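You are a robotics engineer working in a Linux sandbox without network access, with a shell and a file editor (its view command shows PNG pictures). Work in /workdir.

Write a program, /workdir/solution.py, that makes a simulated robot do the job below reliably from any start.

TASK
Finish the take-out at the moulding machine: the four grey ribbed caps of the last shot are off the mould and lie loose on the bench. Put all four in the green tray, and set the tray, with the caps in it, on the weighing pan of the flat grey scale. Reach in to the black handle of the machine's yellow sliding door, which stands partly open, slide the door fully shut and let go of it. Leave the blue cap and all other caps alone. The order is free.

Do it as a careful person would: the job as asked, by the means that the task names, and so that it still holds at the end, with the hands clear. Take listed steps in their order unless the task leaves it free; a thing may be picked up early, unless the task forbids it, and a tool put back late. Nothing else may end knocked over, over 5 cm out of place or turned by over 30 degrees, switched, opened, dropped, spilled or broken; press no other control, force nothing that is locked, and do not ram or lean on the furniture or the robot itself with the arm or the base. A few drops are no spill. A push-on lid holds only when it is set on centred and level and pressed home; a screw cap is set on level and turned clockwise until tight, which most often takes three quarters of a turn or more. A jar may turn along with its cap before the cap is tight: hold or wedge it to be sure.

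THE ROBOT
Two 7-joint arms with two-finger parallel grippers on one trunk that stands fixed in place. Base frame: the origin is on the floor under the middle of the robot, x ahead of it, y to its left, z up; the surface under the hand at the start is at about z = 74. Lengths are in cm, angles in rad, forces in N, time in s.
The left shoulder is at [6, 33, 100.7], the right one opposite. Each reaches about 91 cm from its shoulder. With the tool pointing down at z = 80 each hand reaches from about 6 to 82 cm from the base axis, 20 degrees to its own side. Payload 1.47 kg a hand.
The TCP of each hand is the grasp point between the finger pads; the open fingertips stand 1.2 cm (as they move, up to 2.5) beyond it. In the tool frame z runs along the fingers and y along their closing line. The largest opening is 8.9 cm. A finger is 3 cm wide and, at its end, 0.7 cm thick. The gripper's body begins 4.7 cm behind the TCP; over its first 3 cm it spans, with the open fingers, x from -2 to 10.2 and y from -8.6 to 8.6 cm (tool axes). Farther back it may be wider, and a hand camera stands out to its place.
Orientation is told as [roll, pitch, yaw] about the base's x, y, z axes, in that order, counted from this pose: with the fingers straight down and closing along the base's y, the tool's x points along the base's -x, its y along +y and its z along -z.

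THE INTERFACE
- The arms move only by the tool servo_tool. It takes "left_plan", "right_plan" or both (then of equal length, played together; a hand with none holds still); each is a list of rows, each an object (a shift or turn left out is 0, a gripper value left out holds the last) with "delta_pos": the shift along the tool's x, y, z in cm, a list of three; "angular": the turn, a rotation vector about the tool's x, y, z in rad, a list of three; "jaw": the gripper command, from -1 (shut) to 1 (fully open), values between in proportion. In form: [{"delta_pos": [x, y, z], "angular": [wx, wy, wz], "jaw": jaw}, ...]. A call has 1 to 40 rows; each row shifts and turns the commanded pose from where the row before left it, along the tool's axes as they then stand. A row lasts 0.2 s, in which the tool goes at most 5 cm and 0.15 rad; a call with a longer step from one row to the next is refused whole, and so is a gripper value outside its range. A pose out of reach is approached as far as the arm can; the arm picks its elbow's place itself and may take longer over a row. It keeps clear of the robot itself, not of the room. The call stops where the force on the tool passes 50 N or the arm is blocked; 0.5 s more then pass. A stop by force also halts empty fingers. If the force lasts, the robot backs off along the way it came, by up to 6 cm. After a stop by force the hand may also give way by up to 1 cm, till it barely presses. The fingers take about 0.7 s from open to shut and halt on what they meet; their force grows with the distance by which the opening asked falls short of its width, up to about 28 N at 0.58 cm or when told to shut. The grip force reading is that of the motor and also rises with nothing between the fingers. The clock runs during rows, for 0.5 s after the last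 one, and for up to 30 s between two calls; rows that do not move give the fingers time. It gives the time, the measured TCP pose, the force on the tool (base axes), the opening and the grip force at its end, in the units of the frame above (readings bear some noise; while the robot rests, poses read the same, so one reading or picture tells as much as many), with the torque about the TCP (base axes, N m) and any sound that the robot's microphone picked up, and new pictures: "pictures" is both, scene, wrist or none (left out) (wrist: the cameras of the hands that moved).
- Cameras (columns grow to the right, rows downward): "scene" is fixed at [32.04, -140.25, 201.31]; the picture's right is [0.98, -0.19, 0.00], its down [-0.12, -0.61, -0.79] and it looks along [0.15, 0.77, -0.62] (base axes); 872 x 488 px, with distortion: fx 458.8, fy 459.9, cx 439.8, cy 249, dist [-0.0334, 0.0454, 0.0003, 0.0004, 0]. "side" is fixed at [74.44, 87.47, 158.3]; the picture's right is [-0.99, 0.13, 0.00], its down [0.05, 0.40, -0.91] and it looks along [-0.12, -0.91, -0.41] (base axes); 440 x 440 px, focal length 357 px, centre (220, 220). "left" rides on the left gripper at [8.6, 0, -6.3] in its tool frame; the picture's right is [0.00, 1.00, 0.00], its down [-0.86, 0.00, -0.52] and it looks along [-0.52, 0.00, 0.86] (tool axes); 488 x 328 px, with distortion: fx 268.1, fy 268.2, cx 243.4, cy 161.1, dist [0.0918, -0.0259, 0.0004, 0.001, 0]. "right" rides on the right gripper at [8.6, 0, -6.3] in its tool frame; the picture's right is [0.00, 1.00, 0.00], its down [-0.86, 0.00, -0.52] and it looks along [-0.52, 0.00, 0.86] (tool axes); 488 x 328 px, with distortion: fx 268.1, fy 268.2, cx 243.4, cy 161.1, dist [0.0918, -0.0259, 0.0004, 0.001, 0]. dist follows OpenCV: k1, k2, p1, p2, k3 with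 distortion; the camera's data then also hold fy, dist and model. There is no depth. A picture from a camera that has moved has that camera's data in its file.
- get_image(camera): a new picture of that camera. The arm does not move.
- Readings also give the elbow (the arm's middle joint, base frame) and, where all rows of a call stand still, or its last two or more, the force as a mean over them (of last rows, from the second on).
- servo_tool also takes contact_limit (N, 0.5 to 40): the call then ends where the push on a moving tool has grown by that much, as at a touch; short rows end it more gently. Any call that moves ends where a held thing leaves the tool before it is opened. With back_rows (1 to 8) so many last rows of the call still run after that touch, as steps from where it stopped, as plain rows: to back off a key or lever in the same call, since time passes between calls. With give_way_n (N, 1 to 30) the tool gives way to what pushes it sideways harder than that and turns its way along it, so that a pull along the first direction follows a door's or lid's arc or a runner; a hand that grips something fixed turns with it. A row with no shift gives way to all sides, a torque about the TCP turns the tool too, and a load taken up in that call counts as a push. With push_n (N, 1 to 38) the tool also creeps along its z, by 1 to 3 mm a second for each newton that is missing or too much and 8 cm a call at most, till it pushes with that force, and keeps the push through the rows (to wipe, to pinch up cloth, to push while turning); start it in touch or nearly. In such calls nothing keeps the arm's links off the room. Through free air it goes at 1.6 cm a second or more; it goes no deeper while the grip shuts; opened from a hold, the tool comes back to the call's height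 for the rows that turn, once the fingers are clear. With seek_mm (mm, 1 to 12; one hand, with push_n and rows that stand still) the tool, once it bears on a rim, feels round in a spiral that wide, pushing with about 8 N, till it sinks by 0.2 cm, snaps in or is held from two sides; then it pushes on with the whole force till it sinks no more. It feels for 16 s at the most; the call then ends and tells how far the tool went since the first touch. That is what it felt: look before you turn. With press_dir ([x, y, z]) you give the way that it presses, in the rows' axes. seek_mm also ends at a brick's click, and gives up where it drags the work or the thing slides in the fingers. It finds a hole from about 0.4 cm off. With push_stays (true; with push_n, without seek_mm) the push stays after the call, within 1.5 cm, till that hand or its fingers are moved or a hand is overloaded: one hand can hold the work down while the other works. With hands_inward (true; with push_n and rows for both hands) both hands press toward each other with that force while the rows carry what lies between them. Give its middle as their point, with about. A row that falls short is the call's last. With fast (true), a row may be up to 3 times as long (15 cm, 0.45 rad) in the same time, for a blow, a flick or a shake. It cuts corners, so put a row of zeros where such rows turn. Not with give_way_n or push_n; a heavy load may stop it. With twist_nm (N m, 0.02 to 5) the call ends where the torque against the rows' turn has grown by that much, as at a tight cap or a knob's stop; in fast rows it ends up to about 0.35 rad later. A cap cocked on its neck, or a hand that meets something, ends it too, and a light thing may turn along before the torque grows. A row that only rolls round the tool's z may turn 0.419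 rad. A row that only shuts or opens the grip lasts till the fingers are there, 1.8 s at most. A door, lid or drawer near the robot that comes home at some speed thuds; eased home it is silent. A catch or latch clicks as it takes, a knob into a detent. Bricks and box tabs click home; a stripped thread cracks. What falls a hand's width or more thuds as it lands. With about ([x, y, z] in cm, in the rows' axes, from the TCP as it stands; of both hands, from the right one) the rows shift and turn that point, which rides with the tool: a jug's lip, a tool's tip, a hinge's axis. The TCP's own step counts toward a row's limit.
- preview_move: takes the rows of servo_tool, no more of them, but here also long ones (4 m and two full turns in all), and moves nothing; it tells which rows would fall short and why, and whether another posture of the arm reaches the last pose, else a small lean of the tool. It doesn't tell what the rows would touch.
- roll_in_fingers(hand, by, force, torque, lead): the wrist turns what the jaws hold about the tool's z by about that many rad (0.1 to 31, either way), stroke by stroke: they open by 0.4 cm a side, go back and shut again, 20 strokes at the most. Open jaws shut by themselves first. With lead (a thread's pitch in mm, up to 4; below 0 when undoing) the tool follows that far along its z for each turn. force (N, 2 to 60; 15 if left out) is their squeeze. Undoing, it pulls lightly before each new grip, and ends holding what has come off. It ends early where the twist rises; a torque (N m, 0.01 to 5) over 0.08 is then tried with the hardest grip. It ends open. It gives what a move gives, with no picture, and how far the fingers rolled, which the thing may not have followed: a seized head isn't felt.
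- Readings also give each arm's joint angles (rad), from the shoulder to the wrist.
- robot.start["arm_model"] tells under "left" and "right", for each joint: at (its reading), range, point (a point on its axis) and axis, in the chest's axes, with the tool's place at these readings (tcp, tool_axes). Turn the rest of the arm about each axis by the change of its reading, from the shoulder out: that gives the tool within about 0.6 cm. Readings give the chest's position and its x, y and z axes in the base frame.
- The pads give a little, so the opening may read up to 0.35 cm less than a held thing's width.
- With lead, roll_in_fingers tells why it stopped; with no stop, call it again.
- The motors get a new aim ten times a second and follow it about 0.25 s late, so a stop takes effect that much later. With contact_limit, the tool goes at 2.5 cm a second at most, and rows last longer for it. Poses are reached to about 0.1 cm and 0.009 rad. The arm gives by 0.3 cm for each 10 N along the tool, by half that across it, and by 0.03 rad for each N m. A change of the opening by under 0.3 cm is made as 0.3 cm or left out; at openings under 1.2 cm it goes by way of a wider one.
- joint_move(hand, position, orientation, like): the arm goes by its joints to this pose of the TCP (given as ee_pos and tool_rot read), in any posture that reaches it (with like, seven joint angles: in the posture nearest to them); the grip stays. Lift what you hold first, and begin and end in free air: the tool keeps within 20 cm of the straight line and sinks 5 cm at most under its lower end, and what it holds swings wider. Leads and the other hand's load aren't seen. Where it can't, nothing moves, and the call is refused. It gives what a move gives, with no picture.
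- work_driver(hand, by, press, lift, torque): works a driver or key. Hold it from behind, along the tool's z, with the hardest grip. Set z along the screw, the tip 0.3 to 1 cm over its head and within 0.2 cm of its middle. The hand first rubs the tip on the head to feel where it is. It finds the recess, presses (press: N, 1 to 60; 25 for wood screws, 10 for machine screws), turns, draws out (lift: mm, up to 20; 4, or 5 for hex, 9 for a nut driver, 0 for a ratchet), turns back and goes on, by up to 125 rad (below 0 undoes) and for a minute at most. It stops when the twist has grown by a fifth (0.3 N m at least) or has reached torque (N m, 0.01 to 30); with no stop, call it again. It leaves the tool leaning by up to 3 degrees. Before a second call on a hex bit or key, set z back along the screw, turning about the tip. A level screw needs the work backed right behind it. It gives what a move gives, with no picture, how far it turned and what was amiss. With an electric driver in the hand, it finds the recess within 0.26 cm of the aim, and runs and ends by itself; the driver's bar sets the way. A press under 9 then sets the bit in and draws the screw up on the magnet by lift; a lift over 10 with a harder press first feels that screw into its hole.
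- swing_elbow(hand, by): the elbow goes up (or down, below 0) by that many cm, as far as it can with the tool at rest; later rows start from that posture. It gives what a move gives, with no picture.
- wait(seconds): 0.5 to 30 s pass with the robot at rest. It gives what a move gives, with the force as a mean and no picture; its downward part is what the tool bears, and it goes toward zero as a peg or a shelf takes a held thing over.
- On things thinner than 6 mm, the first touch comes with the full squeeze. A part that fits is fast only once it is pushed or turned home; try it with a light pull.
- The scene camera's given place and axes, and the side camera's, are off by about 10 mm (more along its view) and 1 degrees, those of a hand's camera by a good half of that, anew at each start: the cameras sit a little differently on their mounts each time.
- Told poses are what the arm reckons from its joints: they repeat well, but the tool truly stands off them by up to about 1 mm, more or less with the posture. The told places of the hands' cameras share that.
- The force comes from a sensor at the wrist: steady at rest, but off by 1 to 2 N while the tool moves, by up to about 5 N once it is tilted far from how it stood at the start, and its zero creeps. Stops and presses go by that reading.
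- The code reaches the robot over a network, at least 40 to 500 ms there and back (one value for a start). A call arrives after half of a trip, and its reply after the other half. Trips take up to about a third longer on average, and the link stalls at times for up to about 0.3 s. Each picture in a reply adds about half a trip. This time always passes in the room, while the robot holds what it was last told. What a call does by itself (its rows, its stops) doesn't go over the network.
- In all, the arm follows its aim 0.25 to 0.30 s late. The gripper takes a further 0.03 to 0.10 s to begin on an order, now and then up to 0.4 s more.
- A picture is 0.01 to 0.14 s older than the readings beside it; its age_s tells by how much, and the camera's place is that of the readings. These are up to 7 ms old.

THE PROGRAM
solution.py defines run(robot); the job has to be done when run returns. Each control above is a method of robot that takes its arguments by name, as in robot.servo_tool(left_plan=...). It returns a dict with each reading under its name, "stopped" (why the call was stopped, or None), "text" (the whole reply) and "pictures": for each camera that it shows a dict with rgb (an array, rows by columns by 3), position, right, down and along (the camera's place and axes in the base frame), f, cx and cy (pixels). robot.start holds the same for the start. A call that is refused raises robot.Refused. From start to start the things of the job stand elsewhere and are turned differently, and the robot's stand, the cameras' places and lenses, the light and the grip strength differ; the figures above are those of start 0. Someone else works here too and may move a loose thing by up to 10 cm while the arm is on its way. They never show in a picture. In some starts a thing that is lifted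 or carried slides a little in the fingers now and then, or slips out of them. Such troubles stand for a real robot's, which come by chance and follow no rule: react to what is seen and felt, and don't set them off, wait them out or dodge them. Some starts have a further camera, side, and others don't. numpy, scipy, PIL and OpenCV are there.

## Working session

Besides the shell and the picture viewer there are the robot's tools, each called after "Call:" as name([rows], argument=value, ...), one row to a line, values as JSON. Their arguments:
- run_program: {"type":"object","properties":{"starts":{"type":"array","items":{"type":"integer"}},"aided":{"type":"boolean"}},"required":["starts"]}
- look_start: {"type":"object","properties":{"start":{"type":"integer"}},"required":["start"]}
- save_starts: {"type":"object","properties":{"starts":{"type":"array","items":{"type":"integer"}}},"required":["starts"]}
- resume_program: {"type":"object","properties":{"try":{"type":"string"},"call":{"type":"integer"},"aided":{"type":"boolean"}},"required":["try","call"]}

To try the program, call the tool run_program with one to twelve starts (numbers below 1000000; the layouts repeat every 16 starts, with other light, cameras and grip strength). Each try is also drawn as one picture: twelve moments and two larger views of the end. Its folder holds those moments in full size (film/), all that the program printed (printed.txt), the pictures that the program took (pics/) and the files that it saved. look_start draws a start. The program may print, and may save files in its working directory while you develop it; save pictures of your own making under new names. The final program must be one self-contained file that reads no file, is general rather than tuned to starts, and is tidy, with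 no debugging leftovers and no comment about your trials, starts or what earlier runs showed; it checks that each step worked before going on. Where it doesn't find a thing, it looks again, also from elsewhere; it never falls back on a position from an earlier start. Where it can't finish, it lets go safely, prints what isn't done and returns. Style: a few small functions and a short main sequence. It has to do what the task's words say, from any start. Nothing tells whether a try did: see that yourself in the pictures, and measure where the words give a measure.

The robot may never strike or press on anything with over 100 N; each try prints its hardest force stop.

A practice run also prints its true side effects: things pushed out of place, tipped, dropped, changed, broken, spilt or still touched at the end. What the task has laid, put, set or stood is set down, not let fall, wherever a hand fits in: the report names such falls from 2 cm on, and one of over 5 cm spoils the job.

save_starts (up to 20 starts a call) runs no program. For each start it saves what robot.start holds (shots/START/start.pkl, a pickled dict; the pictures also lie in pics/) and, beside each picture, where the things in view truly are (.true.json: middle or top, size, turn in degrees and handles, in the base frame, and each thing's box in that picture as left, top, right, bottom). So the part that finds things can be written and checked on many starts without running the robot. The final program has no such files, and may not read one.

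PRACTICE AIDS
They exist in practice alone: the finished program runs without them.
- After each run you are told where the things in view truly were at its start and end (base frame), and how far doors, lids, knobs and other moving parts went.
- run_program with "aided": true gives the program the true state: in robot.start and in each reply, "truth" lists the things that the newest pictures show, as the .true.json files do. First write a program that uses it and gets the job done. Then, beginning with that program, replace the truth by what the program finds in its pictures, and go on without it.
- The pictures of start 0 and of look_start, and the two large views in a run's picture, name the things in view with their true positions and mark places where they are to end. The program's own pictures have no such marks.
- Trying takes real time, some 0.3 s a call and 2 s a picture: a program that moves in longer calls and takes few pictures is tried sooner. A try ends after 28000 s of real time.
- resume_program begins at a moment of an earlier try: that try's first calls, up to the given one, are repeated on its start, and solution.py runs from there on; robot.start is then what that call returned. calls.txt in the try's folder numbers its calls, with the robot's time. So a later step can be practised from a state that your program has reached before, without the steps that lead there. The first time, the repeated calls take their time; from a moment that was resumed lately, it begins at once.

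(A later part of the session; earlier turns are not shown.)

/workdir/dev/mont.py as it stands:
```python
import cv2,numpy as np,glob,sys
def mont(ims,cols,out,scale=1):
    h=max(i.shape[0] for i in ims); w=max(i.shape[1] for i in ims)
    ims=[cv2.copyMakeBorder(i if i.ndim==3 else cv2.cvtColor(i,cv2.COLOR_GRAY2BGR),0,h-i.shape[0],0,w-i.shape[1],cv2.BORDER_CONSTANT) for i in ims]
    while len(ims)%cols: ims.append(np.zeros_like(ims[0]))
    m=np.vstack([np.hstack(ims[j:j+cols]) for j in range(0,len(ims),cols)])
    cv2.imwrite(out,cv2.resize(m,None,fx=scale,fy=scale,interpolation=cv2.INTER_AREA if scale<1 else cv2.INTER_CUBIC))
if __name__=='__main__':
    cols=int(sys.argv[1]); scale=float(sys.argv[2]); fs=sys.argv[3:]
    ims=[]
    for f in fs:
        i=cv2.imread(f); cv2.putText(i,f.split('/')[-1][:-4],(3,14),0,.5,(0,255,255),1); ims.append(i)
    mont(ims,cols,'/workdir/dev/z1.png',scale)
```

View /workdir/dev/z1.png

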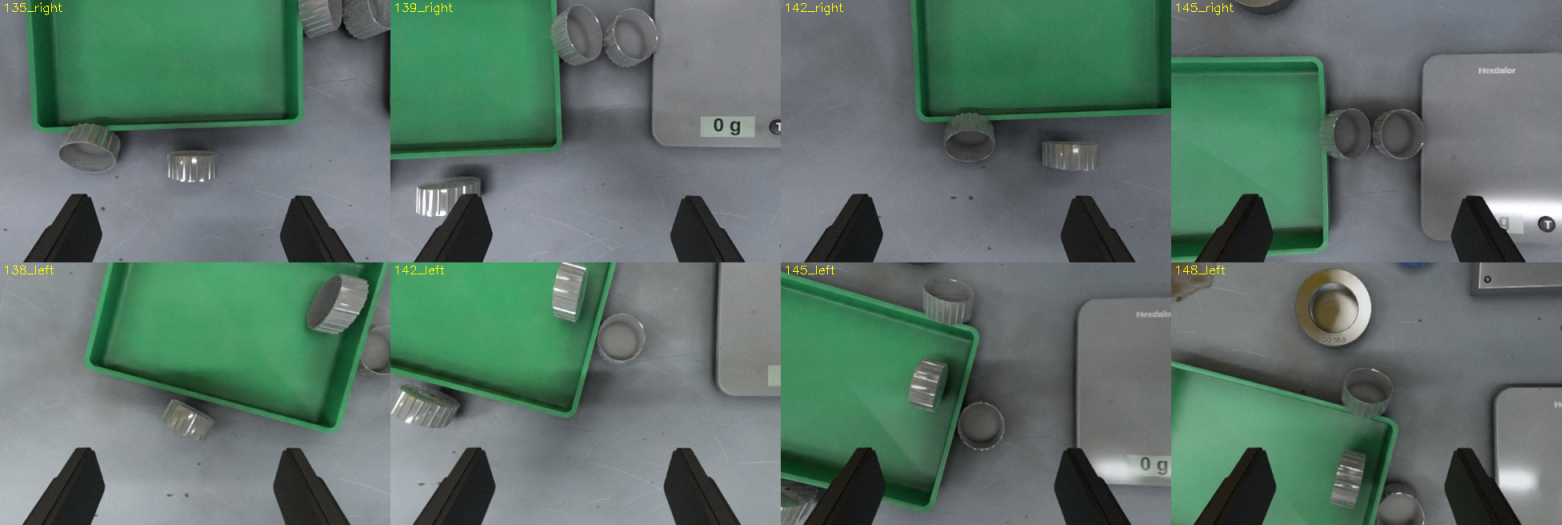

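```bash
cd /workdir && cp dev/master.py solution.py && wc -l dev/master.py && sed -n 1,400p dev/master.py
```

```text
776 dev/master.py
"""Shut the machine's door, put the four grey caps in the green tray and set the tray on the scale.

All things are found with the hand cameras. Lengths are in cm. A place on the bench is a complex
number x + iy; a hand pose is [x, y, z, yaw, lean], with lean as the turn about the closing line.
"""
from collections import namedtuple
from itertools import islice, product

import cv2
import numpy as np
from scipy.ndimage import binary_fill_holes, map_coordinates, maximum_filter
from scipy.spatial import cKDTree
from scipy.spatial.transform import Rotation

LOG = (lambda f: lambda *a: print(*a, file=f, flush=True))(open("log.txt", "w"))
PI = np.pi
BENCH = 74.0
CAP_COUNT, CAP_RADIUS, CAP_HEIGHT = 4, 2.9, 2.6
TRAY_SIZE, TRAY_HEIGHT, TRAY_FLOOR = (29.0, 21.0), 3.5, 0.3
SCALE_SIZE, SCALE_TOP = (21.7, 16.7), BENCH + 1.8
PAN, DISPLAY, TARE_KEY = 1.8, -8.6, -8.6 - 5.5j  # in the scale's axes
TRAY_ON_PAN = 3.6  # the tray's middle in the scale's axes: over the pan and clear of the tare key
OPEN = 8.9
OPEN_TIPS = np.array([[1.37, -4.8, 1.25], [1.37, 4.8, 1.25]])  # the edges that the hand camera sees
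LOOK_DOWN = 0.545  # the lean at which the hand camera looks straight down
CELL = 0.2
GRID = np.arange(12, 90, CELL)[:, None] + 1j * np.arange(-88, 88, CELL)

Thing = namedtuple("Thing", "middle heading level")  # heading has length 1; level is the height of its foot


class Setback(Exception):
    """A step did not go as planned."""


# ---------------------------------------------------------------- geometry

def xy(places):
    return np.stack([np.real(places), np.imag(places)], -1)


def tool_axes(yaw, lean):
    return Rotation.from_euler("yz", [lean, yaw]).as_matrix() @ np.diag([-1.0, 1.0, -1.0])


def raised(pose, by):
    return pose + [0, 0, by, 0, 0]


def fingertip(gap):
    """How far the fingertips stand beyond the TCP."""
    return np.interp(gap, [3.0, 5.8, 7.5, OPEN], [2.55, 2.23, 1.8, 1.3])


def circle(radius, middle=0):
    """Points and outward normals, one per millimetre."""
    normals = np.exp(2j * PI * np.arange(0, 1, 0.1 / (2 * PI * radius)))
    return middle + radius * normals, normals


def rectangle(size, middle=0, corner=0.0):
    """Points and outward normals, one per millimetre, without the rounded corners."""
    sides = [(normal * (out / 2 + 1j * np.arange(corner - span / 2, span / 2 - corner, 0.1)), normal)
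             for normal, (out, span) in zip((1, 1j, -1, -1j), (size, size[::-1]) * 2)]
    return middle + np.hstack([p for p, _ in sides]), np.hstack([np.full(len(p), n) for p, n in sides])


def within(thing, size, places, margin=0.0):
    local = (places - thing.middle) / thing.heading
    return (abs(local.real) < size[0] / 2 - margin) & (abs(local.imag) < size[1] / 2 - margin)


def depth(region):
    """For each cell of GRID, how far inside the region it lies."""
    return CELL * cv2.distanceTransform(np.uint8(region), cv2.DIST_L2, cv2.DIST_MASK_PRECISE)


def peaks(scores, least):
    """The places on GRID where the scores peak, the highest first and a cap's width apart."""
    tops = (scores > least) & (scores == maximum_filter(scores, 15))
    places = []
    for place in GRID[tops][np.argsort(-scores[tops])]:
        if all(abs(place - other) > 4.6 for other in places):
            places.append(place)
    LOG("  peaks", *[f"{c:.1f}:{scores[GRID == c][0]:.2f}" for c in places])
    return places


# ---------------------------------------------------------------- seeing

def white_balanced(rgb):
    pale = rgb[(rgb.max(-1) < np.minimum(1.45 * rgb.min(-1), 250)) & (rgb.min(-1) > 40)]
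    return rgb / np.median(pale / pale.mean(-1, keepdims=True), 0) if len(pale) > 5000 else rgb


class View:
    """A hand camera's picture; shift is the error of the camera's told place, in its own axes."""

    def __init__(self, picture, shift, fingers=()):
        self.rgb = white_balanced(cv2.GaussianBlur(np.float32(picture["rgb"]), (0, 0), 0.8))
        self.axes = np.stack([picture["right"], picture["down"], picture["along"]], 1)
        self.position = picture["position"] + self.axes @ shift
        self.lens = np.array([[picture["f"], 0, picture["cx"]],
                              [0, picture.get("fy", picture["f"]), picture["cy"]], [0, 0, 1.0]])
        self.dist = np.float64(picture.get("dist", np.zeros(5)))
        self.free = np.ones(self.rgb.shape[:2], np.float32)
        for corners in fingers:
            cv2.fillConvexPoly(self.free, cv2.convexHull(np.int32(self.project(corners))), 0)
        self.remaps = {}

    def project(self, points):
        local = (points - self.position) @ self.axes
        flat = local[..., :2] / np.maximum(local[..., 2:], 1e-3)
        r2 = np.minimum((flat ** 2).sum(-1, keepdims=True), 1.5)
        return flat * (1 + self.dist[0] * r2 + self.dist[1] * r2 ** 2) * np.diag(self.lens)[:2] + self.lens[:2, 2]

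    def rays(self, pixels):
        flat = cv2.undistortPoints(np.float64(pixels).reshape(-1, 1, 2), self.lens, self.dist)[:, 0]
        rays = np.c_[flat, np.ones(len(flat))] @ self.axes.T
        return rays / np.linalg.norm(rays, axis=1, keepdims=True)

    def pixels(self, z):
        """Where the cells of GRID at height z lie in the picture."""
        if z not in self.remaps:
            self.remaps[z] = np.float32(self.project(np.dstack([xy(GRID), np.full(GRID.shape, z)])))
        return self.remaps[z]

    def frames(self, z, radius):
        """The cells of GRID at height z that lie in the picture with all that is within the radius."""
        inside = ((self.pixels(z) > 0) & (self.pixels(z) < self.free.shape[::-1])).all(-1)
        return depth(inside) > radius

    def flatten(self, image, z):
        """The image laid on GRID at height z; zero where the camera sees nothing of it."""
        image = np.float32(image) * (self.free if image.ndim == 2 else self.free[..., None])
        image = cv2.GaussianBlur(image, (0, 0), 0.35 * CELL * self.lens[0, 0] / (self.position[2] - z))
        return cv2.remap(image, self.pixels(z), None, cv2.INTER_LINEAR)

    def edges(self, z):
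        """Edges on GRID at height z: the size (0 to 1) is the strength, the angle twice the normal's."""
        shade = np.log(self.rgb + 20)
        edge = ((cv2.Sobel(shade, -1, 1, 0) + 1j * cv2.Sobel(shade, -1, 0, 1)) ** 2).sum(-1)
        edge = self.flatten(xy(edge / (abs(edge) + 9 * np.median(abs(edge)) + 1e-6)), z) @ [1, 1j]
        along_x, along_y = (np.real(step * np.sqrt(edge).conj()) for step in np.gradient(self.pixels(z) @ [1, 1j]))
        return abs(edge) * np.exp(2j * np.arctan2(along_y, along_x))

    def green(self, z):
        """On GRID at height z: 1 where it is green, -1 where it is not."""
        r, g, b = np.moveaxis(self.rgb, 2, 0)
        return self.flatten(np.where(g > 1.2 * np.maximum(r, b), 1, -1), z)

    def grey(self, z):
        """On GRID at height z: -1 where it is green, blue or dark, 1 elsewhere."""
        r, g, b = np.moveaxis(self.rgb, 2, 0)
        return self.flatten(np.where((np.maximum(g, b) < 1.35 * r) & (g > 0.4 * np.median(g)), 1, -1), z)


def stitch(views, layer, z):
    """One layer of several views, each place taken mostly from the nearest camera that sees it."""
    weights = [(v.flatten(v.free, z) > 0.99) / (1 + abs(GRID - complex(*v.position[:2])) / 30) ** 16 for v in views]
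    return sum(w * layer(v, z) for v, w in zip(views, weights)) / (sum(weights) + 1e-30)


def match(field, points, weights):
    """For each cell, the field's mean agreement with weighted points laid round it."""
    reach = int(abs(xy(points)).max() / CELL) + 1
    kernel = np.zeros((2 * reach + 1, 2 * reach + 1), complex)
    np.add.at(kernel, tuple(np.round(xy(points) / CELL).astype(int).T + reach), weights / len(points))
    return sum(cv2.filter2D(np.float32(part(field)), -1, np.float32(part(kernel)), borderType=cv2.BORDER_CONSTANT)
               for part in (np.real, np.imag) if part(kernel).any())


def fit(field, pattern, sweep):
    """The best score, middle and heading of pattern(heading), for turns up to sweep degrees."""
    left, top, width, height = cv2.boundingRect(np.uint8(field != 0))
    window = np.s_[top:top + height + 1, left:left + width + 1]

    def best_at(degrees):
        scores = match(field[window], *pattern(np.exp(1j * np.radians(degrees))))
        return scores.max(), degrees, GRID[window].flat[scores.argmax()]

    rough = max(map(best_at, range(0, sweep, 4)))[1]
    score, degrees, middle = max(map(best_at, rough + np.arange(-3, 3.1, 0.5)), key=lambda result: result[0])
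    return score, middle, np.exp(1j * np.radians(degrees))


def tray_pattern(heading):
    """Green just inside the rim, and none just outside."""
    points, normals = rectangle(TRAY_SIZE, corner=0.6)
    offsets = np.array([[-2.2], [-1.5], [-0.9], [-0.5], [-0.1], [0.3], [0.7], [1.1], [1.7], [2.4]])
    return ((points + offsets * normals) * heading).ravel(), np.repeat(-np.sign(offsets), len(points))


def scale_pattern(heading):
    """The edges of the body, the display and the tare key."""
    parts = [rectangle(SCALE_SIZE, corner=1.8)] + [rectangle((2.4, 6.0), DISPLAY), circle(0.9, TARE_KEY)] * 2
    points, normals = np.hstack(parts) * heading
    return points, normals ** 2


def fit_tray(views, level):
    score, middle, heading = fit(stitch(views, View.green, level + TRAY_HEIGHT), tray_pattern, 180)
    LOG("  tray", round(float(score), 2), np.round(middle, 1), np.angle(heading, True).round(1), level)
    return score, Thing(middle, heading, level)


def find_tray(views):
    """The tray, on the bench or on the scale."""
    score, tray = max((fit_tray(views, level) for level in (BENCH, SCALE_TOP)), key=lambda result: result[0])
    if score < 0.35:
        raise Setback("the tray is not in sight")
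    return tray


def tray_misfit(view, tray):
    """The share of the tray's outline in view along which the green does not end where it should."""
    points, normals = rectangle(TRAY_SIZE, corner=2.5)
    places = tray.middle + (points + np.array([[-2.4], [-1.4], [-0.4], [2.2]]) * normals) * tray.heading
    cells = (places - GRID[0, 0]) / CELL
    green = map_coordinates(view.green(tray.level + TRAY_HEIGHT), [cells.real, cells.imag], order=1)
    wrong = (green[:3].max(0) < -0.5) | (green[3] > 0.5)
    LOG("  misfit", wrong.sum(), (abs(green) > 0.5).any(0).sum())
    return wrong.sum() / ((abs(green) > 0.5).any(0).sum() + 1)


def find_scale(views, tray):
    """The scale, or None if too little of it shows."""
    edges = stitch(views, View.edges, SCALE_TOP) * ~within(tray, TRAY_SIZE, GRID, -1.2)
    score, middle, heading = fit(edges, scale_pattern, 360)
    LOG("  scale", round(float(score), 2), np.round(middle, 1), np.angle(heading, True).round(1))
    return Thing(middle, heading, BENCH) if score > 0.45 else None


def ring_scores(edges, radius):
    """How well each quarter of a ring fits round each cell."""
    points, normals = circle(radius)
    quarter = np.round(np.angle(normals) / (PI / 2)) % 4
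    return np.array([match(edges, points[quarter == k], normals[quarter == k] ** 2) for k in range(4)])


def find_caps(views, level, least):
    """Grey caps that stand at this level, the clearest first: a rim, a foot, and no wider ring."""
    scores, wide = [], []
    for view in views:
        rim = view.edges(level + CAP_HEIGHT)
        quarters = 0.6 * ring_scores(rim, 2.7) + 0.4 * ring_scores(view.edges(level), 2.6)
        grey = cv2.blur(view.grey(level + CAP_HEIGHT), (15, 15)) > -0.2
        scores.append((quarters.mean(0) + quarters.min(0)) / 2 * grey * view.frames(level + CAP_HEIGHT, 4.6))
        wide.append(ring_scores(rim, 4.6).mean(0))
    return peaks(np.max(scores, 0) - 2 * np.maximum(maximum_filter(np.max(wide, 0), 25) - 0.48, 0), least)


def find_caps_in(tray, view):
    """The caps in the tray, which are the round gaps in its green."""
    return peaks(depth((view.green(tray.level + CAP_HEIGHT) < 0) & within(tray, TRAY_SIZE, GRID, 0.6)), 1.7)


def find_fingertips(opened, shut):
    """The pixels of the two open fingertips, from two views that differ only in the jaws."""
    darker = np.log((shut.rgb + 15) / (opened.rgb + 15)).max(-1) > 0.25
    _, labels, stats, middles = cv2.connectedComponentsWithStats(
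        cv2.morphologyEx(np.uint8(darker), cv2.MORPH_OPEN, np.ones((5, 5))))
    tips = []
    for side in (-1, 1):
        blobs = [k for k in range(1, len(stats)) if stats[k, 4] > 400 and (middles[k, 0] - opened.lens[0, 2]) * side > 0]
        if not blobs:
            return None
        rows, columns = np.nonzero(labels == min(blobs, key=lambda k: stats[k, 1]))
        tips.append([columns[rows < rows.min() + 5].mean(), rows.min()])
    return tips


def meet(points, rays):
    """The point nearest to all the lines that run through points along unit rays."""
    across = np.array([np.eye(len(ray)) - np.outer(ray, ray) for ray in rays])
    return np.linalg.solve(across.sum(0), np.einsum("nij,nj->i", across, points))


def handle_ray(view):
    """The ray to the grip of the handle, which is the tall dark island in the yellow door, or None."""
    r, g, b = np.moveaxis(view.rgb, 2, 0)
    yellow = (np.minimum(r, g) > 1.8 * b + 25) & (g > 0.6 * r) & (r > 0.8 * g)
    count, labels, stats, _ = cv2.connectedComponentsWithStats(np.uint8(binary_fill_holes(yellow) & ~yellow))
    bars = [k for k in range(1, count)
            if stats[k, 3] > max(50, 2 * stats[k, 2]) and np.median(r[labels == k]) < 0.5 * np.median(r[yellow])]
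    if not bars:
        return None
    rows, columns = np.nonzero(labels == max(bars, key=lambda k: stats[k, 4]))
    grip = abs((rows - rows.min()) / np.ptp(rows) - 0.68) < 0.12
    return view.rays([columns[grip].mean(), rows[grip].mean()])[0]


def find_handle(views):
    """The handle's place from the first two of the views that show it; the bar is upright."""
    sightings = list(islice(((v.position, ray) for v in views if (ray := handle_ray(v)) is not None), 2))
    if len(sightings) < 2:
        raise Setback("the door's handle is not in sight")
    origins, rays = map(np.array, zip(*sightings))
    rays = rays / np.linalg.norm(rays[:, :2], axis=1, keepdims=True)
    place = meet(origins[:, :2], rays[:, :2])
    return np.append(place, np.mean(origins[:, 2] + rays[:, 2] * np.linalg.norm(place - origins[:, :2], axis=1)))


# ---------------------------------------------------------------- moving

class Hand:
    def __init__(self, robot, name, side):
        self.robot, self.name, self.side = robot, name, side
        self.shoulder = 6 + 33j * side
        self.other, self.parked, self.holding, self.heard_click = None, False, False, False
        self.camera_shifts = []
        self.note(robot.start)

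    def note(self, reply):
        self.axes = Rotation.from_euler("xyz", reply[self.name + "_tool_rot"]).as_matrix() @ tool_axes(0, 0)
        yaw = np.arctan2(-self.axes[0, 1], self.axes[1, 1]) % (2 * PI)
        self.pose = np.array([*reply[self.name + "_ee_pos"], yaw, np.arctan2(self.axes[2, 0], -self.axes[2, 2])])
        self.gap = reply[self.name + "_gripper_width"]
        self.heard_click |= "click" in reply.get("text", "")
        LOG("      ", reply["clock"], self.name, self.pose.round(2), self.gap, reply[self.name + "_ft_force"], np.round(reply[self.name + "_joint angles"], 1), (reply.get("stopped") or "")[:110], reply.get("text", "").partition("heard")[2][:40].partition("\n")[0])
        return reply

    def twist(self, pose):
        """How far the wrist is turned from the middle of its range."""
        return pose[3] - PI - np.angle(complex(*pose[:2]) - self.shoulder)

    def strain(self, pose):
        """A cost for how awkward a low pose is; infinite if it is clearly out of reach."""
        wrist = abs(complex(*pose[:2]) + 24.7 * np.sin(pose[4]) * np.exp(1j * pose[3]) - self.shoulder)
        if not (19 < wrist < 69 and abs(self.twist(pose)) < 2.4 and 0.2 < pose[3] < 2 * PI - 0.2):
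            return np.inf
        return 0.25 * self.twist(pose) ** 2 + 3 * abs(pose[4]) + 0.3 * max(0, 22 - wrist, wrist - 64)

    def rows(self, path, step, turn):
        rows, last, axes = [], self.pose, self.axes
        for goal in path:
            count = int(max(np.linalg.norm((goal - last)[:3]) / step, np.linalg.norm((goal - last)[3:]) / turn)) + 1
            for pose in np.linspace(last, goal, count + 1)[1:]:
                next_axes = tool_axes(*pose[3:])
                rows.append({"delta_pos": ((pose - last)[:3] @ axes).tolist(),
                             "angular": Rotation.from_matrix(axes.T @ next_axes).as_rotvec().tolist()})
                last, axes = pose, next_axes
        return rows

    def can_follow(self, path):
        try:
            return "short" not in self.robot.preview_move(**{self.name + "_plan": self.rows(path, 10, 0.4)})["text"]
        except self.robot.Refused:
            return False

    def play(self, rows, **options):
        """Runs the rows up to the first stop and gives the last reply."""
        for first in range(0, len(rows), 40):
            reply = self.note(self.robot.servo_tool(**{self.name + "_plan": rows[first:first + 40]}, **options))
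            if reply["stopped"]:
                break
        return reply

    def set_out(self):
        """Only one hand at a time is away from its parking place."""
        self.other.park()
        self.parked = False

    def move(self, *path, step=4.0, turn=0.12, **options):
        stopped = self.play(self.rows(path, step, turn), **options)["stopped"]
        LOG("         err", (self.pose - path[-1]).round(2))
        if stopped:
            raise Setback(stopped)
        if np.linalg.norm((self.pose - path[-1])[:3]) > 1.5:
            raise Setback("the hand fell short of its aim")

    def swing(self, pose):
        """Goes through free air to the pose, with the elbow up."""
        azimuth = np.angle(complex(*pose[:2]) - self.shoulder)
        posture = [-self.side * azimuth, -0.3, 0, 1.8, 0, 1.2 - pose[4], self.side * self.twist(pose)]
        try:
            self.note(self.robot.joint_move(hand=self.name, position=pose[:3].tolist(),
                                            orientation=[0, pose[4], pose[3]], like=posture))
        except self.robot.Refused as refusal:
            LOG("  REFUSED", pose.round(2), refusal)
            self.play(self.rows([pose], 4.0, 0.12))
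        self.note(self.robot.wait(seconds=0.5))

    def park(self):
        if not self.parked:
            self.swing(overlook(43 + 48j * self.side, 58))
            self.parked = True

    def jaws(self, gap):
        self.play([{"jaw": 2 * gap / OPEN - 1}])

    def grip(self, least, most):
        self.jaws(0)
        self.holding = least < self.gap < most
        if not self.holding:
            raise Setback(f"the fingers shut to {self.gap} cm")

    def carry(self, *path):
        held = self.gap
        try:
```

```bash
cd /workdir && sed -n 400,800p dev/master.py
```

```text
        try:
            self.move(*path, step=2.0, turn=0.06)
        finally:
            self.holding = self.gap > held / 2
        if not self.holding:
            raise Setback("the thing has slipped out")

    def lower(self, z):
        """Goes gently down to height z or to a touch, and gives what is left of the way."""
        self.play(self.rows([raised(self.pose, z - self.pose[2])], 0.3, 0.12), contact_limit=5)
        LOG("         left", round(self.pose[2] - z, 2))
        return self.pose[2] - z

    def let_go(self):
        """Sets down whatever is held where it is, and rises clear of the bench."""
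        if self.holding:
            self.lower(BENCH + 2)
            self.holding = False
        if self.pose[2] < BENCH + 15:
            self.jaws(min(self.gap + 1.6, OPEN))
            self.play(self.rows([raised(self.pose, BENCH + 18 - self.pose[2])], 3.0, 0.12))

    def picture(self):
        """A picture, and the corners of the fingers that hide part of it."""
        tip = fingertip(self.gap) + 0.2
        finger = np.array([[x, self.gap / 2 + y, z] for x in (-1.5, 1.5)
                           for y, z in ((-0.1, tip), (0.8, tip), (-0.1, -4), (2.2, -4))])
        fingers = [self.pose[:3] + finger * [1, side, 1] @ self.axes.T for side in (-1, 1)]
        return self.robot.get_image(camera=self.name)["pictures"][self.name], fingers

    def view(self, picture, fingers):
        return View(picture, np.median(self.camera_shifts or [np.zeros(3)], 0), fingers)

    def look(self):
        return self.view(*self.picture())

    def look_round_fingers(self):
        """Views with shut and with open jaws; the fingertips in them tell where the camera truly is."""
        shots = []
        for gap in (0, OPEN):
            self.jaws(gap)
            shots.append(self.picture())
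        shut, opened = (View(picture, np.zeros(3)) for picture, _ in shots)
        tips = find_fingertips(opened, shut)
        if tips and abs(tips[0][1] - tips[1][1]) < 15:
            shift = meet(self.pose[:3] + OPEN_TIPS @ self.axes.T, opened.rays(tips)) - opened.position
            if np.linalg.norm(shift) < 3:
                self.camera_shifts.append(shift @ opened.axes)
        return [self.view(*shot) for shot in shots]

    def look_from(self, pose):
        self.set_out()
        self.swing(pose)
        if self.gap < OPEN - 0.3:
            self.jaws(OPEN)
        return self.look()


def nearest(hands, place):
    """The hands, the one whose shoulder is nearer to the place first."""
    return sorted(hands, key=lambda hand: abs(place - hand.shoulder))


def overlook(place, height):
    """The pose that holds the hand camera this high over a place, looking straight down."""
    camera = np.array([place.real, place.imag, BENCH + height])
    return np.array([*(camera - tool_axes(PI, LOOK_DOWN) @ [8.6, 0, -6.3]), PI, LOOK_DOWN])


def hold_pose(place, level, gap, yaw, lean):
    """The pose in which the pads are at a place, with the fingertips just above the level."""
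    place = place + 1.1 * np.sin(lean) * np.exp(1j * yaw)
    z = level + 0.45 + fingertip(gap) * np.cos(lean) + 1.5 * abs(np.sin(lean))
    return np.array([place.real, place.imag, z, yaw, lean])


def crowding(obstacles, place, yaw, inner, outer):
    """A cost for obstacles near the fingers, which sweep from inner to outer on both sides of a place."""
    sweep = np.array([[-1.5], [0], [1.5]]) + 1j * np.outer([-1, 1], np.linspace(inner, outer, 3)).ravel()
    return 2 * max(0, 2 - obstacles.query(xy(place + sweep.ravel() * np.exp(1j * yaw)))[0].min()) ** 2


# ---------------------------------------------------------------- the bench

class Bench:
    """What is known of the tray, the scale, the caps and the clutter round them."""

    def __init__(self, hands):
        self.hands = hands
        self.tray = self.scale = None
        self.loose, self.in_tray, self.clutter = [], [], np.zeros(0)

    def hands_by_distance(self):
        return nearest(self.hands, (self.tray.middle + self.scale.middle) / 2)

    def level_at(self, place):
        return SCALE_TOP if within(self.scale, SCALE_SIZE, place, 0.5) else BENCH

    def survey(self, attempt):
        """Looks over the whole bench, from somewhat different places at each attempt."""
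        offset = 5 * np.exp(2.4j * attempt) if attempt else 0
        views = []
        for hand, y in product(self.hands, (48, 15)):
            hand.set_out()
            hand.swing(overlook(43 + 1j * y * hand.side + offset, 58))
            views += hand.look_round_fingers()
        self.tray = find_tray(views)
        self.scale = find_scale(views, self.tray) or self.scale
        if not self.scale:
            raise Setback("the scale is not in sight")
        beside_tray = ~within(self.tray, TRAY_SIZE, GRID, -2)
        bench_ys = GRID[0, (stitch(views, View.grey, BENCH) * beside_tray).sum(0) > 0].imag
        caps = [cap for level, least in ((SCALE_TOP, 0.42), (BENCH, 0.25)) for cap in find_caps(views, level, least)
                if self.level_at(cap) == level and cap.real > 17 and cap.imag in bench_ys]
        self.loose = [cap for cap in caps if not within(self.tray, TRAY_SIZE, cap)]
        marks = GRID[(abs(stitch(views, View.edges, BENCH + 1.5)) > 0.9) & beside_tray]
        self.clutter = marks[np.all([abs(marks - cap) > 4.5 for cap in caps] + [marks.real > 19], 0)]
        LOG("survey", np.round(self.scale.middle, 1), np.round(self.loose, 1))

    def inspect_tray(self):
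        """Looks down into the tray, following it if it is not where it was."""
        for _ in range(3):
            aim = self.tray.middle
            view = self.hands_by_distance()[0].look_from(overlook(aim - 3, 43))
            tray = find_tray([view])
            self.tray = tray._replace(level=self.level_at(tray.middle))
            if abs(tray.middle - aim) < 3:
                break
        self.in_tray = find_caps_in(tray, view)
        LOG("  in tray", np.round((np.array(self.in_tray) - self.tray.middle) / self.tray.heading, 1))

    def inspect_scale(self):
        view = self.hands_by_distance()[0].look_from(overlook(self.scale.middle - 5, 38))
        self.scale = find_scale([view], self.tray) or self.scale

    def obstacles(self, but=None):
        """A search tree of the outlines of everything on the bench but one thing."""
        outlines = [circle(CAP_RADIUS, cap)[0] for cap in self.loose + self.in_tray if cap is not but]
        outlines += [thing.middle + thing.heading * rectangle(size)[0]
                     for thing, size in ((self.tray, TRAY_SIZE), (self.scale, SCALE_SIZE)) if thing is not but]
        return cKDTree(xy(np.hstack(outlines + [self.clutter])))

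    def tray_is_on_pan(self):
        pan, key = (self.scale.middle + self.scale.heading * part for part in (PAN, TARE_KEY))
        return abs(self.tray.middle - pan) < 3.5 and not within(self.tray, TRAY_SIZE, key, -0.9)


# ---------------------------------------------------------------- the caps

def free_spots(bench):
    """Places for a cap in the tray with their costs; the best leave the long walls' middles free."""
    local = np.array([complex(u, v) for u, v in product(np.arange(-9.5, 10), np.arange(-5.5, 6))])
    spots = bench.tray.middle + bench.tray.heading * local
    costs = 0.5 * abs(abs(local.real) + 1j * abs(local.imag) - (7.5 + 4.5j))
    return [(cost, spot) for cost, spot in zip(costs, spots) if all(abs(spot - cap) > 7.3 for cap in bench.in_tray)]


def cap_holds(hand, obstacles, spots, level, lean, luck):
    """The ways to hold a cap at one of the spots as (cost, pose), the best first."""
    holds = []
    for (cost, spot), yaw in product(spots, np.arange(0.3, 6.1, 0.2)):
        pose = hold_pose(spot, level, 2 * CAP_RADIUS, yaw, lean)
        cost += hand.strain(pose) + np.random.uniform(0, luck)
        if cost < np.inf:
            holds.append((cost + crowding(obstacles, spot, yaw, 3.4, 5.2), pose))
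    return sorted(holds, key=lambda hold: hold[0])


def plan_cap(bench, cap, luck):
    """A hand, and the poses in which it takes the cap up and sets it down level."""
    obstacles, spots = bench.obstacles(but=cap), sorted(free_spots(bench), key=lambda spot: spot[0])
    plans = []
    for rank, hand in enumerate(bench.hands_by_distance()):
        for lean in (0, -0.25, 0.25, 0.45):
            picks = cap_holds(hand, obstacles, [(0, cap)], bench.level_at(cap), lean, luck)[:6:2]
            places = cap_holds(hand, obstacles, spots[:60] if picks else [], bench.tray.level + TRAY_FLOOR, lean, luck)
            plans += [(a + b + 2 * rank, hand, pick, place) for (a, pick), (b, place) in product(picks, places[:12:4])]
    for cost, hand, pick, place in sorted(plans, key=lambda plan: plan[0])[:25]:
        if hand.can_follow([raised(pick, 13), pick, *cap_way(pick, place), place, raised(place, 13)]):
            LOG("cap", np.round(cap, 1), hand.name, round(cost, 1), pick[3:].round(2), place.round(1))
            return hand, pick, place
        LOG("  preview fails", hand.name, pick.round(1), place.round(1))
    raise Setback("no way was found to bring the cap to the tray")


def cap_way(pick, place):
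    """The way between two holds, low but clear of the tray's wall."""
    z = place[2] - TRAY_FLOOR + TRAY_HEIGHT + 0.9
    return [raised(pose, z - pose[2]) for pose in (pick, place)]


def bring_cap(bench, cap, luck):
    hand, pick, place = plan_cap(bench, cap, luck)
    hand.set_out()
    hand.jaws(8.2)
    hand.move(raised(pick, 13), raised(pick, 6.5))
    seen = [place for place in find_caps([hand.look()], bench.level_at(cap), 0.18) if abs(place - cap) < 2.5]
    if not seen:
        raise Setback("the cap is not where it was seen")
    pick[:2] += xy(seen[0] - cap)
    hand.move(raised(pick, 6.5))
    if hand.lower(pick[2]) > 0.9:
        raise Setback("a finger met something beside the cap")
    hand.grip(2.2, 6.4)
    way = cap_way(pick, place)
    hand.carry(*way)
    if hand.lower(place[2] - 1) > 2.7:
        hand.carry(*way[::-1])
        raise Setback("the place in the tray is not free")
    hand.holding = False


def fill_tray(bench, attempt):
    """Brings the loose caps to the tray; later attempts also try the less clear ones, and other holds."""
    for cap in bench.loose[:CAP_COUNT - len(bench.in_tray) + attempt]:
        if len(bench.in_tray) < CAP_COUNT:
            if try_step(bench.hands, bring_cap, bench, cap, 0.7 * attempt):
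                bench.loose.remove(cap)
            bench.inspect_tray()


# ---------------------------------------------------------------- the tray

def tray_way(bench, grip, yaw, lean, turn):
    """The pose that holds the tray's wall at grip (in the tray's axes), and the way to the pan.

    The tray is squared up first and then goes straight sideways, so that it never hangs over the tare key.
    """
    tray, scale = bench.tray, bench.scale
    aside = np.clip(((tray.middle - scale.middle) / scale.heading).imag, -22, 22)
    squared, goal = (scale.middle + scale.heading * (TRAY_ON_PAN + 1j * y) for y in (aside, 0))
    stations = [(tray.middle + share * (squared - tray.middle), share * turn) for share in np.linspace(0, 1, 7)]
    way = [hold_pose(middle + grip * tray.heading * np.exp(1j * turned), BENCH + 4 + TRAY_FLOOR, 0, yaw + turned, lean)
           for middle, turned in stations + [(goal, turn)]]
    return raised(way[0], tray.level - BENCH - 4), way


def plan_tray(bench, luck):
    """A hand, the pose in which it takes the tray up, and its way to the pan."""
    tray, obstacles = bench.tray, bench.obstacles(but=bench.tray)
    plans = []
    for (rank, hand), along, wall, flip, end, lean in product(
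            enumerate(bench.hands_by_distance()), (0, -2.5, 2.5), (-1, 1), (-1, 1), (-1j, 1j), (0, -0.25, 0.25)):
        grip, yaw = along + 1j * wall * (TRAY_SIZE[1] / 2 - 0.2), np.angle(flip * tray.heading) % (2 * PI)
        turn = np.angle(end * bench.scale.heading / tray.heading)
        pick, way = tray_way(bench, grip, yaw, lean, turn)
        cost = (hand.strain(pick) + hand.strain(way[-1]) + abs(turn) + abs(along) + rank + np.random.uniform(0, luck)
                + crowding(obstacles, tray.middle + grip * tray.heading, yaw, 0.8, 2.4))
        if cost < np.inf:
            plans.append((cost, hand, pick, way))
    for cost, hand, pick, way in sorted(plans, key=lambda plan: plan[0])[:25]:
        if hand.can_follow([raised(pick, 15), pick, *way, raised(way[-1], -3)]):
            LOG("tray", hand.name, round(cost, 1), pick.round(2), way[-1].round(2))
            return hand, pick, way
        LOG("  preview fails", hand.name, pick.round(2), way[-1].round(2))
    raise Setback("no way was found to bring the tray to the scale")


def weigh_tray(bench, luck):
    hand, pick, way = plan_tray(bench, luck)
    hand.set_out()
    hand.jaws(3)
    hand.move(raised(pick, 15), raised(pick, 8))
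    if tray_misfit(hand.look(), bench.tray) > 0.15 + 0.1 * luck:
        raise Setback("the tray is not where it was seen")
    hand.move(raised(pick, 5))
    left = hand.lower(pick[2])
    if left > 2:
        raise Setback("a finger met something at the tray's wall")
    if left > 0.3:
        hand.move(raised(hand.pose, 0.4))
    hand.grip(0.1, 1.2)
    hand.carry(*way)
    hand.let_go()
    bench.tray = bench.tray._replace(middle=bench.scale.middle + TRAY_ON_PAN * bench.scale.heading)


# ---------------------------------------------------------------- the door

def facing_door(x, y, z):
    return np.array([x, y, z, PI, PI / 2])


def distant_views(hands, shift):
    """Views along the machine's front, each taken only when it is asked for."""
    for y in range(34 + shift, -50, -16):
        yield nearest(hands, 1j * y)[0].look_from(facing_door(50, y, 135))


def close_views(hand, x, y):
    for aside in (6, -6, 1):
        hand.move(facing_door(x - 22, y + aside, 129))
        yield hand.look()


def slide_home(hand):
    """Slides the held door slowly to the right, till it has clicked and stands at its stop."""
    hand.heard_click = False
    for _ in range(8):
        start = hand.pose[1]
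        stopped = hand.play(hand.rows([hand.pose - [0, 11.9, 0, 0, 0]], 0.3, 0.12), contact_limit=26)["stopped"]
        LOG("door", round(start - hand.pose[1], 1), bool(stopped), hand.heard_click)
        if hand.heard_click and stopped:
            return hand.pose[1]
        if start - hand.pose[1] < 0.3:
            break
    raise Setback("the door has not latched")


def shut_door(hands, attempt):
    x, y, _ = find_handle(distant_views(hands, -4 * attempt))
    hand = nearest(hands, 1j * (y - 10))[0]
    hand.park()
    hand.look_round_fingers()
    hand.set_out()
    hand.swing(facing_door(x - 22, y + 6, 129))
    hold = facing_door(*find_handle(close_views(hand, x, y)))
    LOG("handle", round(x, 1), round(y, 1), hold.round(1))
    hand.swing(hold - [16, 0, 0, 0, 0])
    hand.move(hold - [9, 0, 0, 0, 0])
    try:
        hand.move(hold, step=0.5, contact_limit=10)
        hand.grip(2.5, 5)
        stop = slide_home(hand)
    finally:
        hand.holding = False
        hand.jaws(OPEN)
        hand.play(hand.rows([hand.pose - [12, 0, 0, 0, 0]], 0.5, 0.12), contact_limit=20)
    if abs(find_handle(close_views(hand, hold[0], stop))[1] - stop) > 2:
        raise Setback("the door has not stayed shut")


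# ---------------------------------------------------------------- the job

def try_step(hands, step, *arguments):
    """Runs a step and tells whether it worked; either way it ends with the hands empty and clear."""
    try:
        step(*arguments)
        return True
    except (Setback, hands[0].robot.Refused) as setback:
        print(f"{step.__name__}: {setback}")
        LOG(f"SETBACK {step.__name__}: {setback}")
        return False
    finally:
        for hand in hands:
            hand.let_go()


def clear_bench(bench, attempt, last):
    bench.survey(attempt)
    bench.inspect_tray()
    fill_tray(bench, attempt)
    if len(bench.in_tray) < CAP_COUNT and not last:
        raise Setback("not all caps are in the tray yet")
    if not bench.tray_is_on_pan():
        bench.inspect_scale()
        bench.inspect_tray()
        weigh_tray(bench, 0.7 * attempt)
        bench.inspect_tray()
    if len(bench.in_tray) < CAP_COUNT or not bench.tray_is_on_pan():
        raise Setback("the tray is not yet on the pan with all caps")


def run(robot):
    left, right = hands = Hand(robot, "left", 1), Hand(robot, "right", -1)
    left.other, right.other = right, left
    bench = Bench(hands)
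    for hand in hands:
        hand.park()
    door_done = any(try_step(hands, shut_door, hands, attempt) for attempt in range(4))
    bench_done = any(try_step(hands, clear_bench, bench, attempt, attempt >= 5) for attempt in range(7))
    for hand in hands:
        hand.park()
    if not door_done:
        print("Not done: the door is not known to be shut.")
    if not bench_done:
        print("Not done: the tray with all four caps is not known to be on the pan.")
```

```bash
cd /workdir && cat dev/inject.py && echo ------- && cat dev/inject2.py && echo ------- && cat dev/rp.py && echo ------- && cat dev/t14.py && echo ------- && cat dev/t15.py && ls runs | tail -50
```

```text
# ---- development only: fault injection
import random
RNG = random.Random()
BUDGET = {"cap": 3, "tray": 2, "move": 2}
_carry, _bring, _weigh = Hand.carry, bring_cap, weigh_tray


def carry(self, *path):
    kind = "cap" if self.gap > 2 else "tray"
    if BUDGET[kind] and RNG.random() < (0.55 if kind == "cap" else 0.9):
        BUDGET[kind] -= 1
        rows = self.rows(path, 2.0, 0.06)
        k = RNG.randint(int(len(rows) * 0.4), len(rows))
        self.play(rows[:k])
        LOG("INJECT drop", kind, k, len(rows), self.pose.round(1))
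        self.jaws(min(self.gap + 1.5, OPEN))
        self.jaws(0)
        self.holding = False
        raise Setback("slipped (injected)")
    return _carry(self, *path)


def bring_cap(bench, cap, luck):
    if BUDGET["move"] and RNG.random() < 0.15:
        BUDGET["move"] -= 1
        d = RNG.uniform(3, 10) * np.exp(1j * RNG.uniform(0, 6.28))
        LOG("INJECT tray belief shifted for cap", np.round(d, 1))
        bench.tray = bench.tray._replace(middle=bench.tray.middle + d)
        bench.in_tray = [c + d for c in bench.in_tray]
    return _bring(bench, cap, luck)


def weigh_tray(bench, luck):
    if BUDGET["move"] and RNG.random() < 0.35:
        BUDGET["move"] -= 1
        d = RNG.uniform(3, 10) * np.exp(1j * RNG.uniform(0, 6.28))
        LOG("INJECT tray belief shifted", np.round(d, 1), np.round(d / bench.tray.heading, 1))
        bench.tray = bench.tray._replace(middle=bench.tray.middle + d)
        bench.in_tray = [c + d for c in bench.in_tray]
    return _weigh(bench, luck)


Hand.carry = carry
-------


import random
RNG = random.Random()


def run(robot):
    left, right = hands = Hand(robot, "left", 1), Hand(robot, "right", -1)
    left.other, right.other = right, left
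    bench = Bench(hands)
    for hand in hands:
        hand.park()
    bench.survey(0)
    bench.inspect_tray()
    tray = bench.tray
    pts, nrm = rectangle(TRAY_SIZE, corner=3)
    drops = []
    for cap, off in zip(list(bench.loose), (0.2, 0.8, 1.5, 2.2)):
        hand, pick, place = plan_cap(bench, cap, 0)
        hand.set_out(); hand.jaws(8.2); hand.move(raised(pick, 13), raised(pick, 6.5))
        seen = [p for p in find_caps([hand.look()], BENCH, 0.18) if abs(p - cap) < 2.5]
        pick[:2] += xy(seen[0] - cap); hand.move(raised(pick, 6.5)); hand.lower(pick[2]); hand.grip(2.2, 6.4)
        bench.loose.remove(cap)
        spots = tray.middle + tray.heading * (pts + off * nrm)
        spots = [s for s in spots if all(abs(s - d) > 11 for d in drops) and all(abs(s - d) > 7 for d in bench.loose)]
        spot = min(spots, key=lambda s: abs(s - cap))
        drops.append(spot)
        a, b = cap_way(pick, place); b[:2] = xy(spot); b[3] = a[3]
        hand.move(a, b); hand.jaws(7.2); hand.holding = False; hand.let_go()
        LOG("DROP", off, np.round(spot, 1))
    bench.survey(0)
    bench.inspect_tray()
    for spot in drops:
        view = nearest(hands, spot)[0].look_from(overlook(spot, 28))
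        for level in (BENCH, BENCH + 1.5):
            find_caps([view], level, 0.12)
-------
import json,glob,cv2,numpy as np,sys
sys.path.insert(0,'/workdir/dev')
from mont import mont
def pics(run):
    out=[]
    for f in sorted(glob.glob(f'/workdir/runs/{run}/pics/*.json')):
        if '/000_' in f or 'true' in f: continue
        p={k:np.array(v) if isinstance(v,list) else v for k,v in json.load(open(f)).items()}
        p['rgb']=cv2.imread(f[:-5]+'.png')[...,::-1]; p['name']=f.split('/')[-1][:-5]; out.append(p)
    return out
-------
from rp import *; import master; from master import *
from multiprocessing import Pool
import re
def fingers(p,gap):
    axes=np.stack([p['right'],p['down'],p['along']],1)
    C=np.array([[0,1,0],[-.856,0,-.517],[-.517,0,.856]]).T
    T=axes@C.T; tcp=p['position']-T@[8.6,0,-6.3]
    tip=fingertip(gap)+.2
    f=np.array([[x,gap/2+y,z] for x in(-1.5,1.5) for y,z in((-.1,tip),(.8,tip),(-.1,-4),(2.2,-4))])
    return [tcp+f*[1,s,1]@T.T for s in(-1,1)]
def mk(p,gap,shift=np.zeros(3)): return View(p,shift,fingers(p,gap))
def surveys(run):
    P=[p for p in pics(run) if abs(p['position'][2]-132)<.7 and p['along'][2]<-.9]
    out=[];i=0
    while i+8<=len(P):
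        Q=P[i:i+8]
        if ['left' in q['name'] for q in Q]==[True]*4+[False]*4 and abs(Q[0]['position'][1]-Q[2]['position'][1])>20: out.append(Q); i+=8
        else: i+=2
    return out
def cal(Q):
    sh=[]
    for a,b in zip(Q[::2],Q[1::2]):
        s,o=View(a,np.zeros(3)),View(b,np.zeros(3)); t=find_fingertips(o,s)
        axes=o.axes; C=np.array([[0,1,0],[-.856,0,-.517],[-.517,0,.856]]).T; T=axes@C.T; tcp=b['position']-T@[8.6,0,-6.3]
        if t and abs(t[0][1]-t[1][1])<15: sh.append((meet(tcp+OPEN_TIPS@T.T,o.rays(t))-o.position)@o.axes)
    return np.median(sh,0) if sh else np.zeros(3)
def job(s):
    out=[]
    master.LOG=lambda *a: out.append(' '.join(map(str,a)))
    for Q in surveys(f'010_start{s}')[:3]:
        sl,sr=cal(Q[:4]),cal(Q[4:])
        V=[mk(q,(0,OPEN)[k%2],sl if k<4 else sr) for k,q in enumerate(Q)]
        out.append(f'== {s} {Q[0]["name"]}')
        try: t=find_tray(V)
        except Setback as e: out.append('XXX'); continue
        find_scale(V,t)
        bt=~within(t,TRAY_SIZE,GRID,-2); ys=GRID[0,(stitch(V,View.grey,BENCH)*bt).sum(0)>0].imag
        out.append(f'  ys {ys.min():.0f} {ys.max():.0f} n={len(ys)*.2:.0f}')
        find_caps(V,BENCH,.18)
    return '\n'.join(out)
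if __name__=='__main__':
    with Pool(2) as p: print('\n'.join(p.map(job,(0,2,3,5,7,11,12,20))))
-------
from t14 import *
def job(s):
    out=[]
    master.LOG=lambda *a: None
    Q=surveys(f'010_start{s}')[0]; sh={'left':cal(Q[:4]),'right':cal(Q[4:])}
    tray=None; line=f'== {s} '
    for p in pics(f'010_start{s}')[:75]:
        z=p['position'][2]; c=sh[p['name'].split('_')[1]]
        if abs(z-117)<.5 and p['along'][2]<-.95:
            v=mk(p,OPEN,c)
            try: tray=find_tray([v]); line+=f' [{len(find_caps_in(tray,v))}{"" if abs(tray.middle-3-complex(*p["position"][:2]))<3 else "?"}]'
            except Setback: line+=' [-]'
        elif z<95 and tray:
            if z>90.6:
                v=mk(p,3,c)
                line+=f' misfit({z:.1f})='+'/'.join(f'{tray_misfit(v,tray._replace(middle=tray.middle+d*tray.heading)):.2f}' for d in (0,.6j,3j,4,-4))
            else:
                r=[]; master.LOG=lambda *a: r.append(a); find_caps([mk(p,8.2,c)],BENCH,.18); master.LOG=lambda *a: None
                line+=f' cap({z:.1f})'+str(r[0][1:3])
    return line
if __name__=='__main__':
    with Pool(2) as p: print('\n'.join(p.map(job,(0,2,3,5,7,11,12,20))))
008_start3
008_start5
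008_start7
009_start1
010_start0
010_start11
010_start12
010_start2
010_start20
010_start3
010_start5
010_start7
011_start102
011_start104
011_start105
011_start106
011_start109
011_start110
011_start111
011_start114
011_start115
011_start119
011_start123
011_start124
012_start102
013_start106
014_start102
014_start106
014_start124
015_start106
016_start200
016_start201
016_start202
016_start203
016_start204
016_start205
016_start206
016_start207
016_start208
016_start209
016_start210
016_start211
017_start304
017_start305
017_start307
017_start309
017_start311
017_start314
018_start402
018_start408
```

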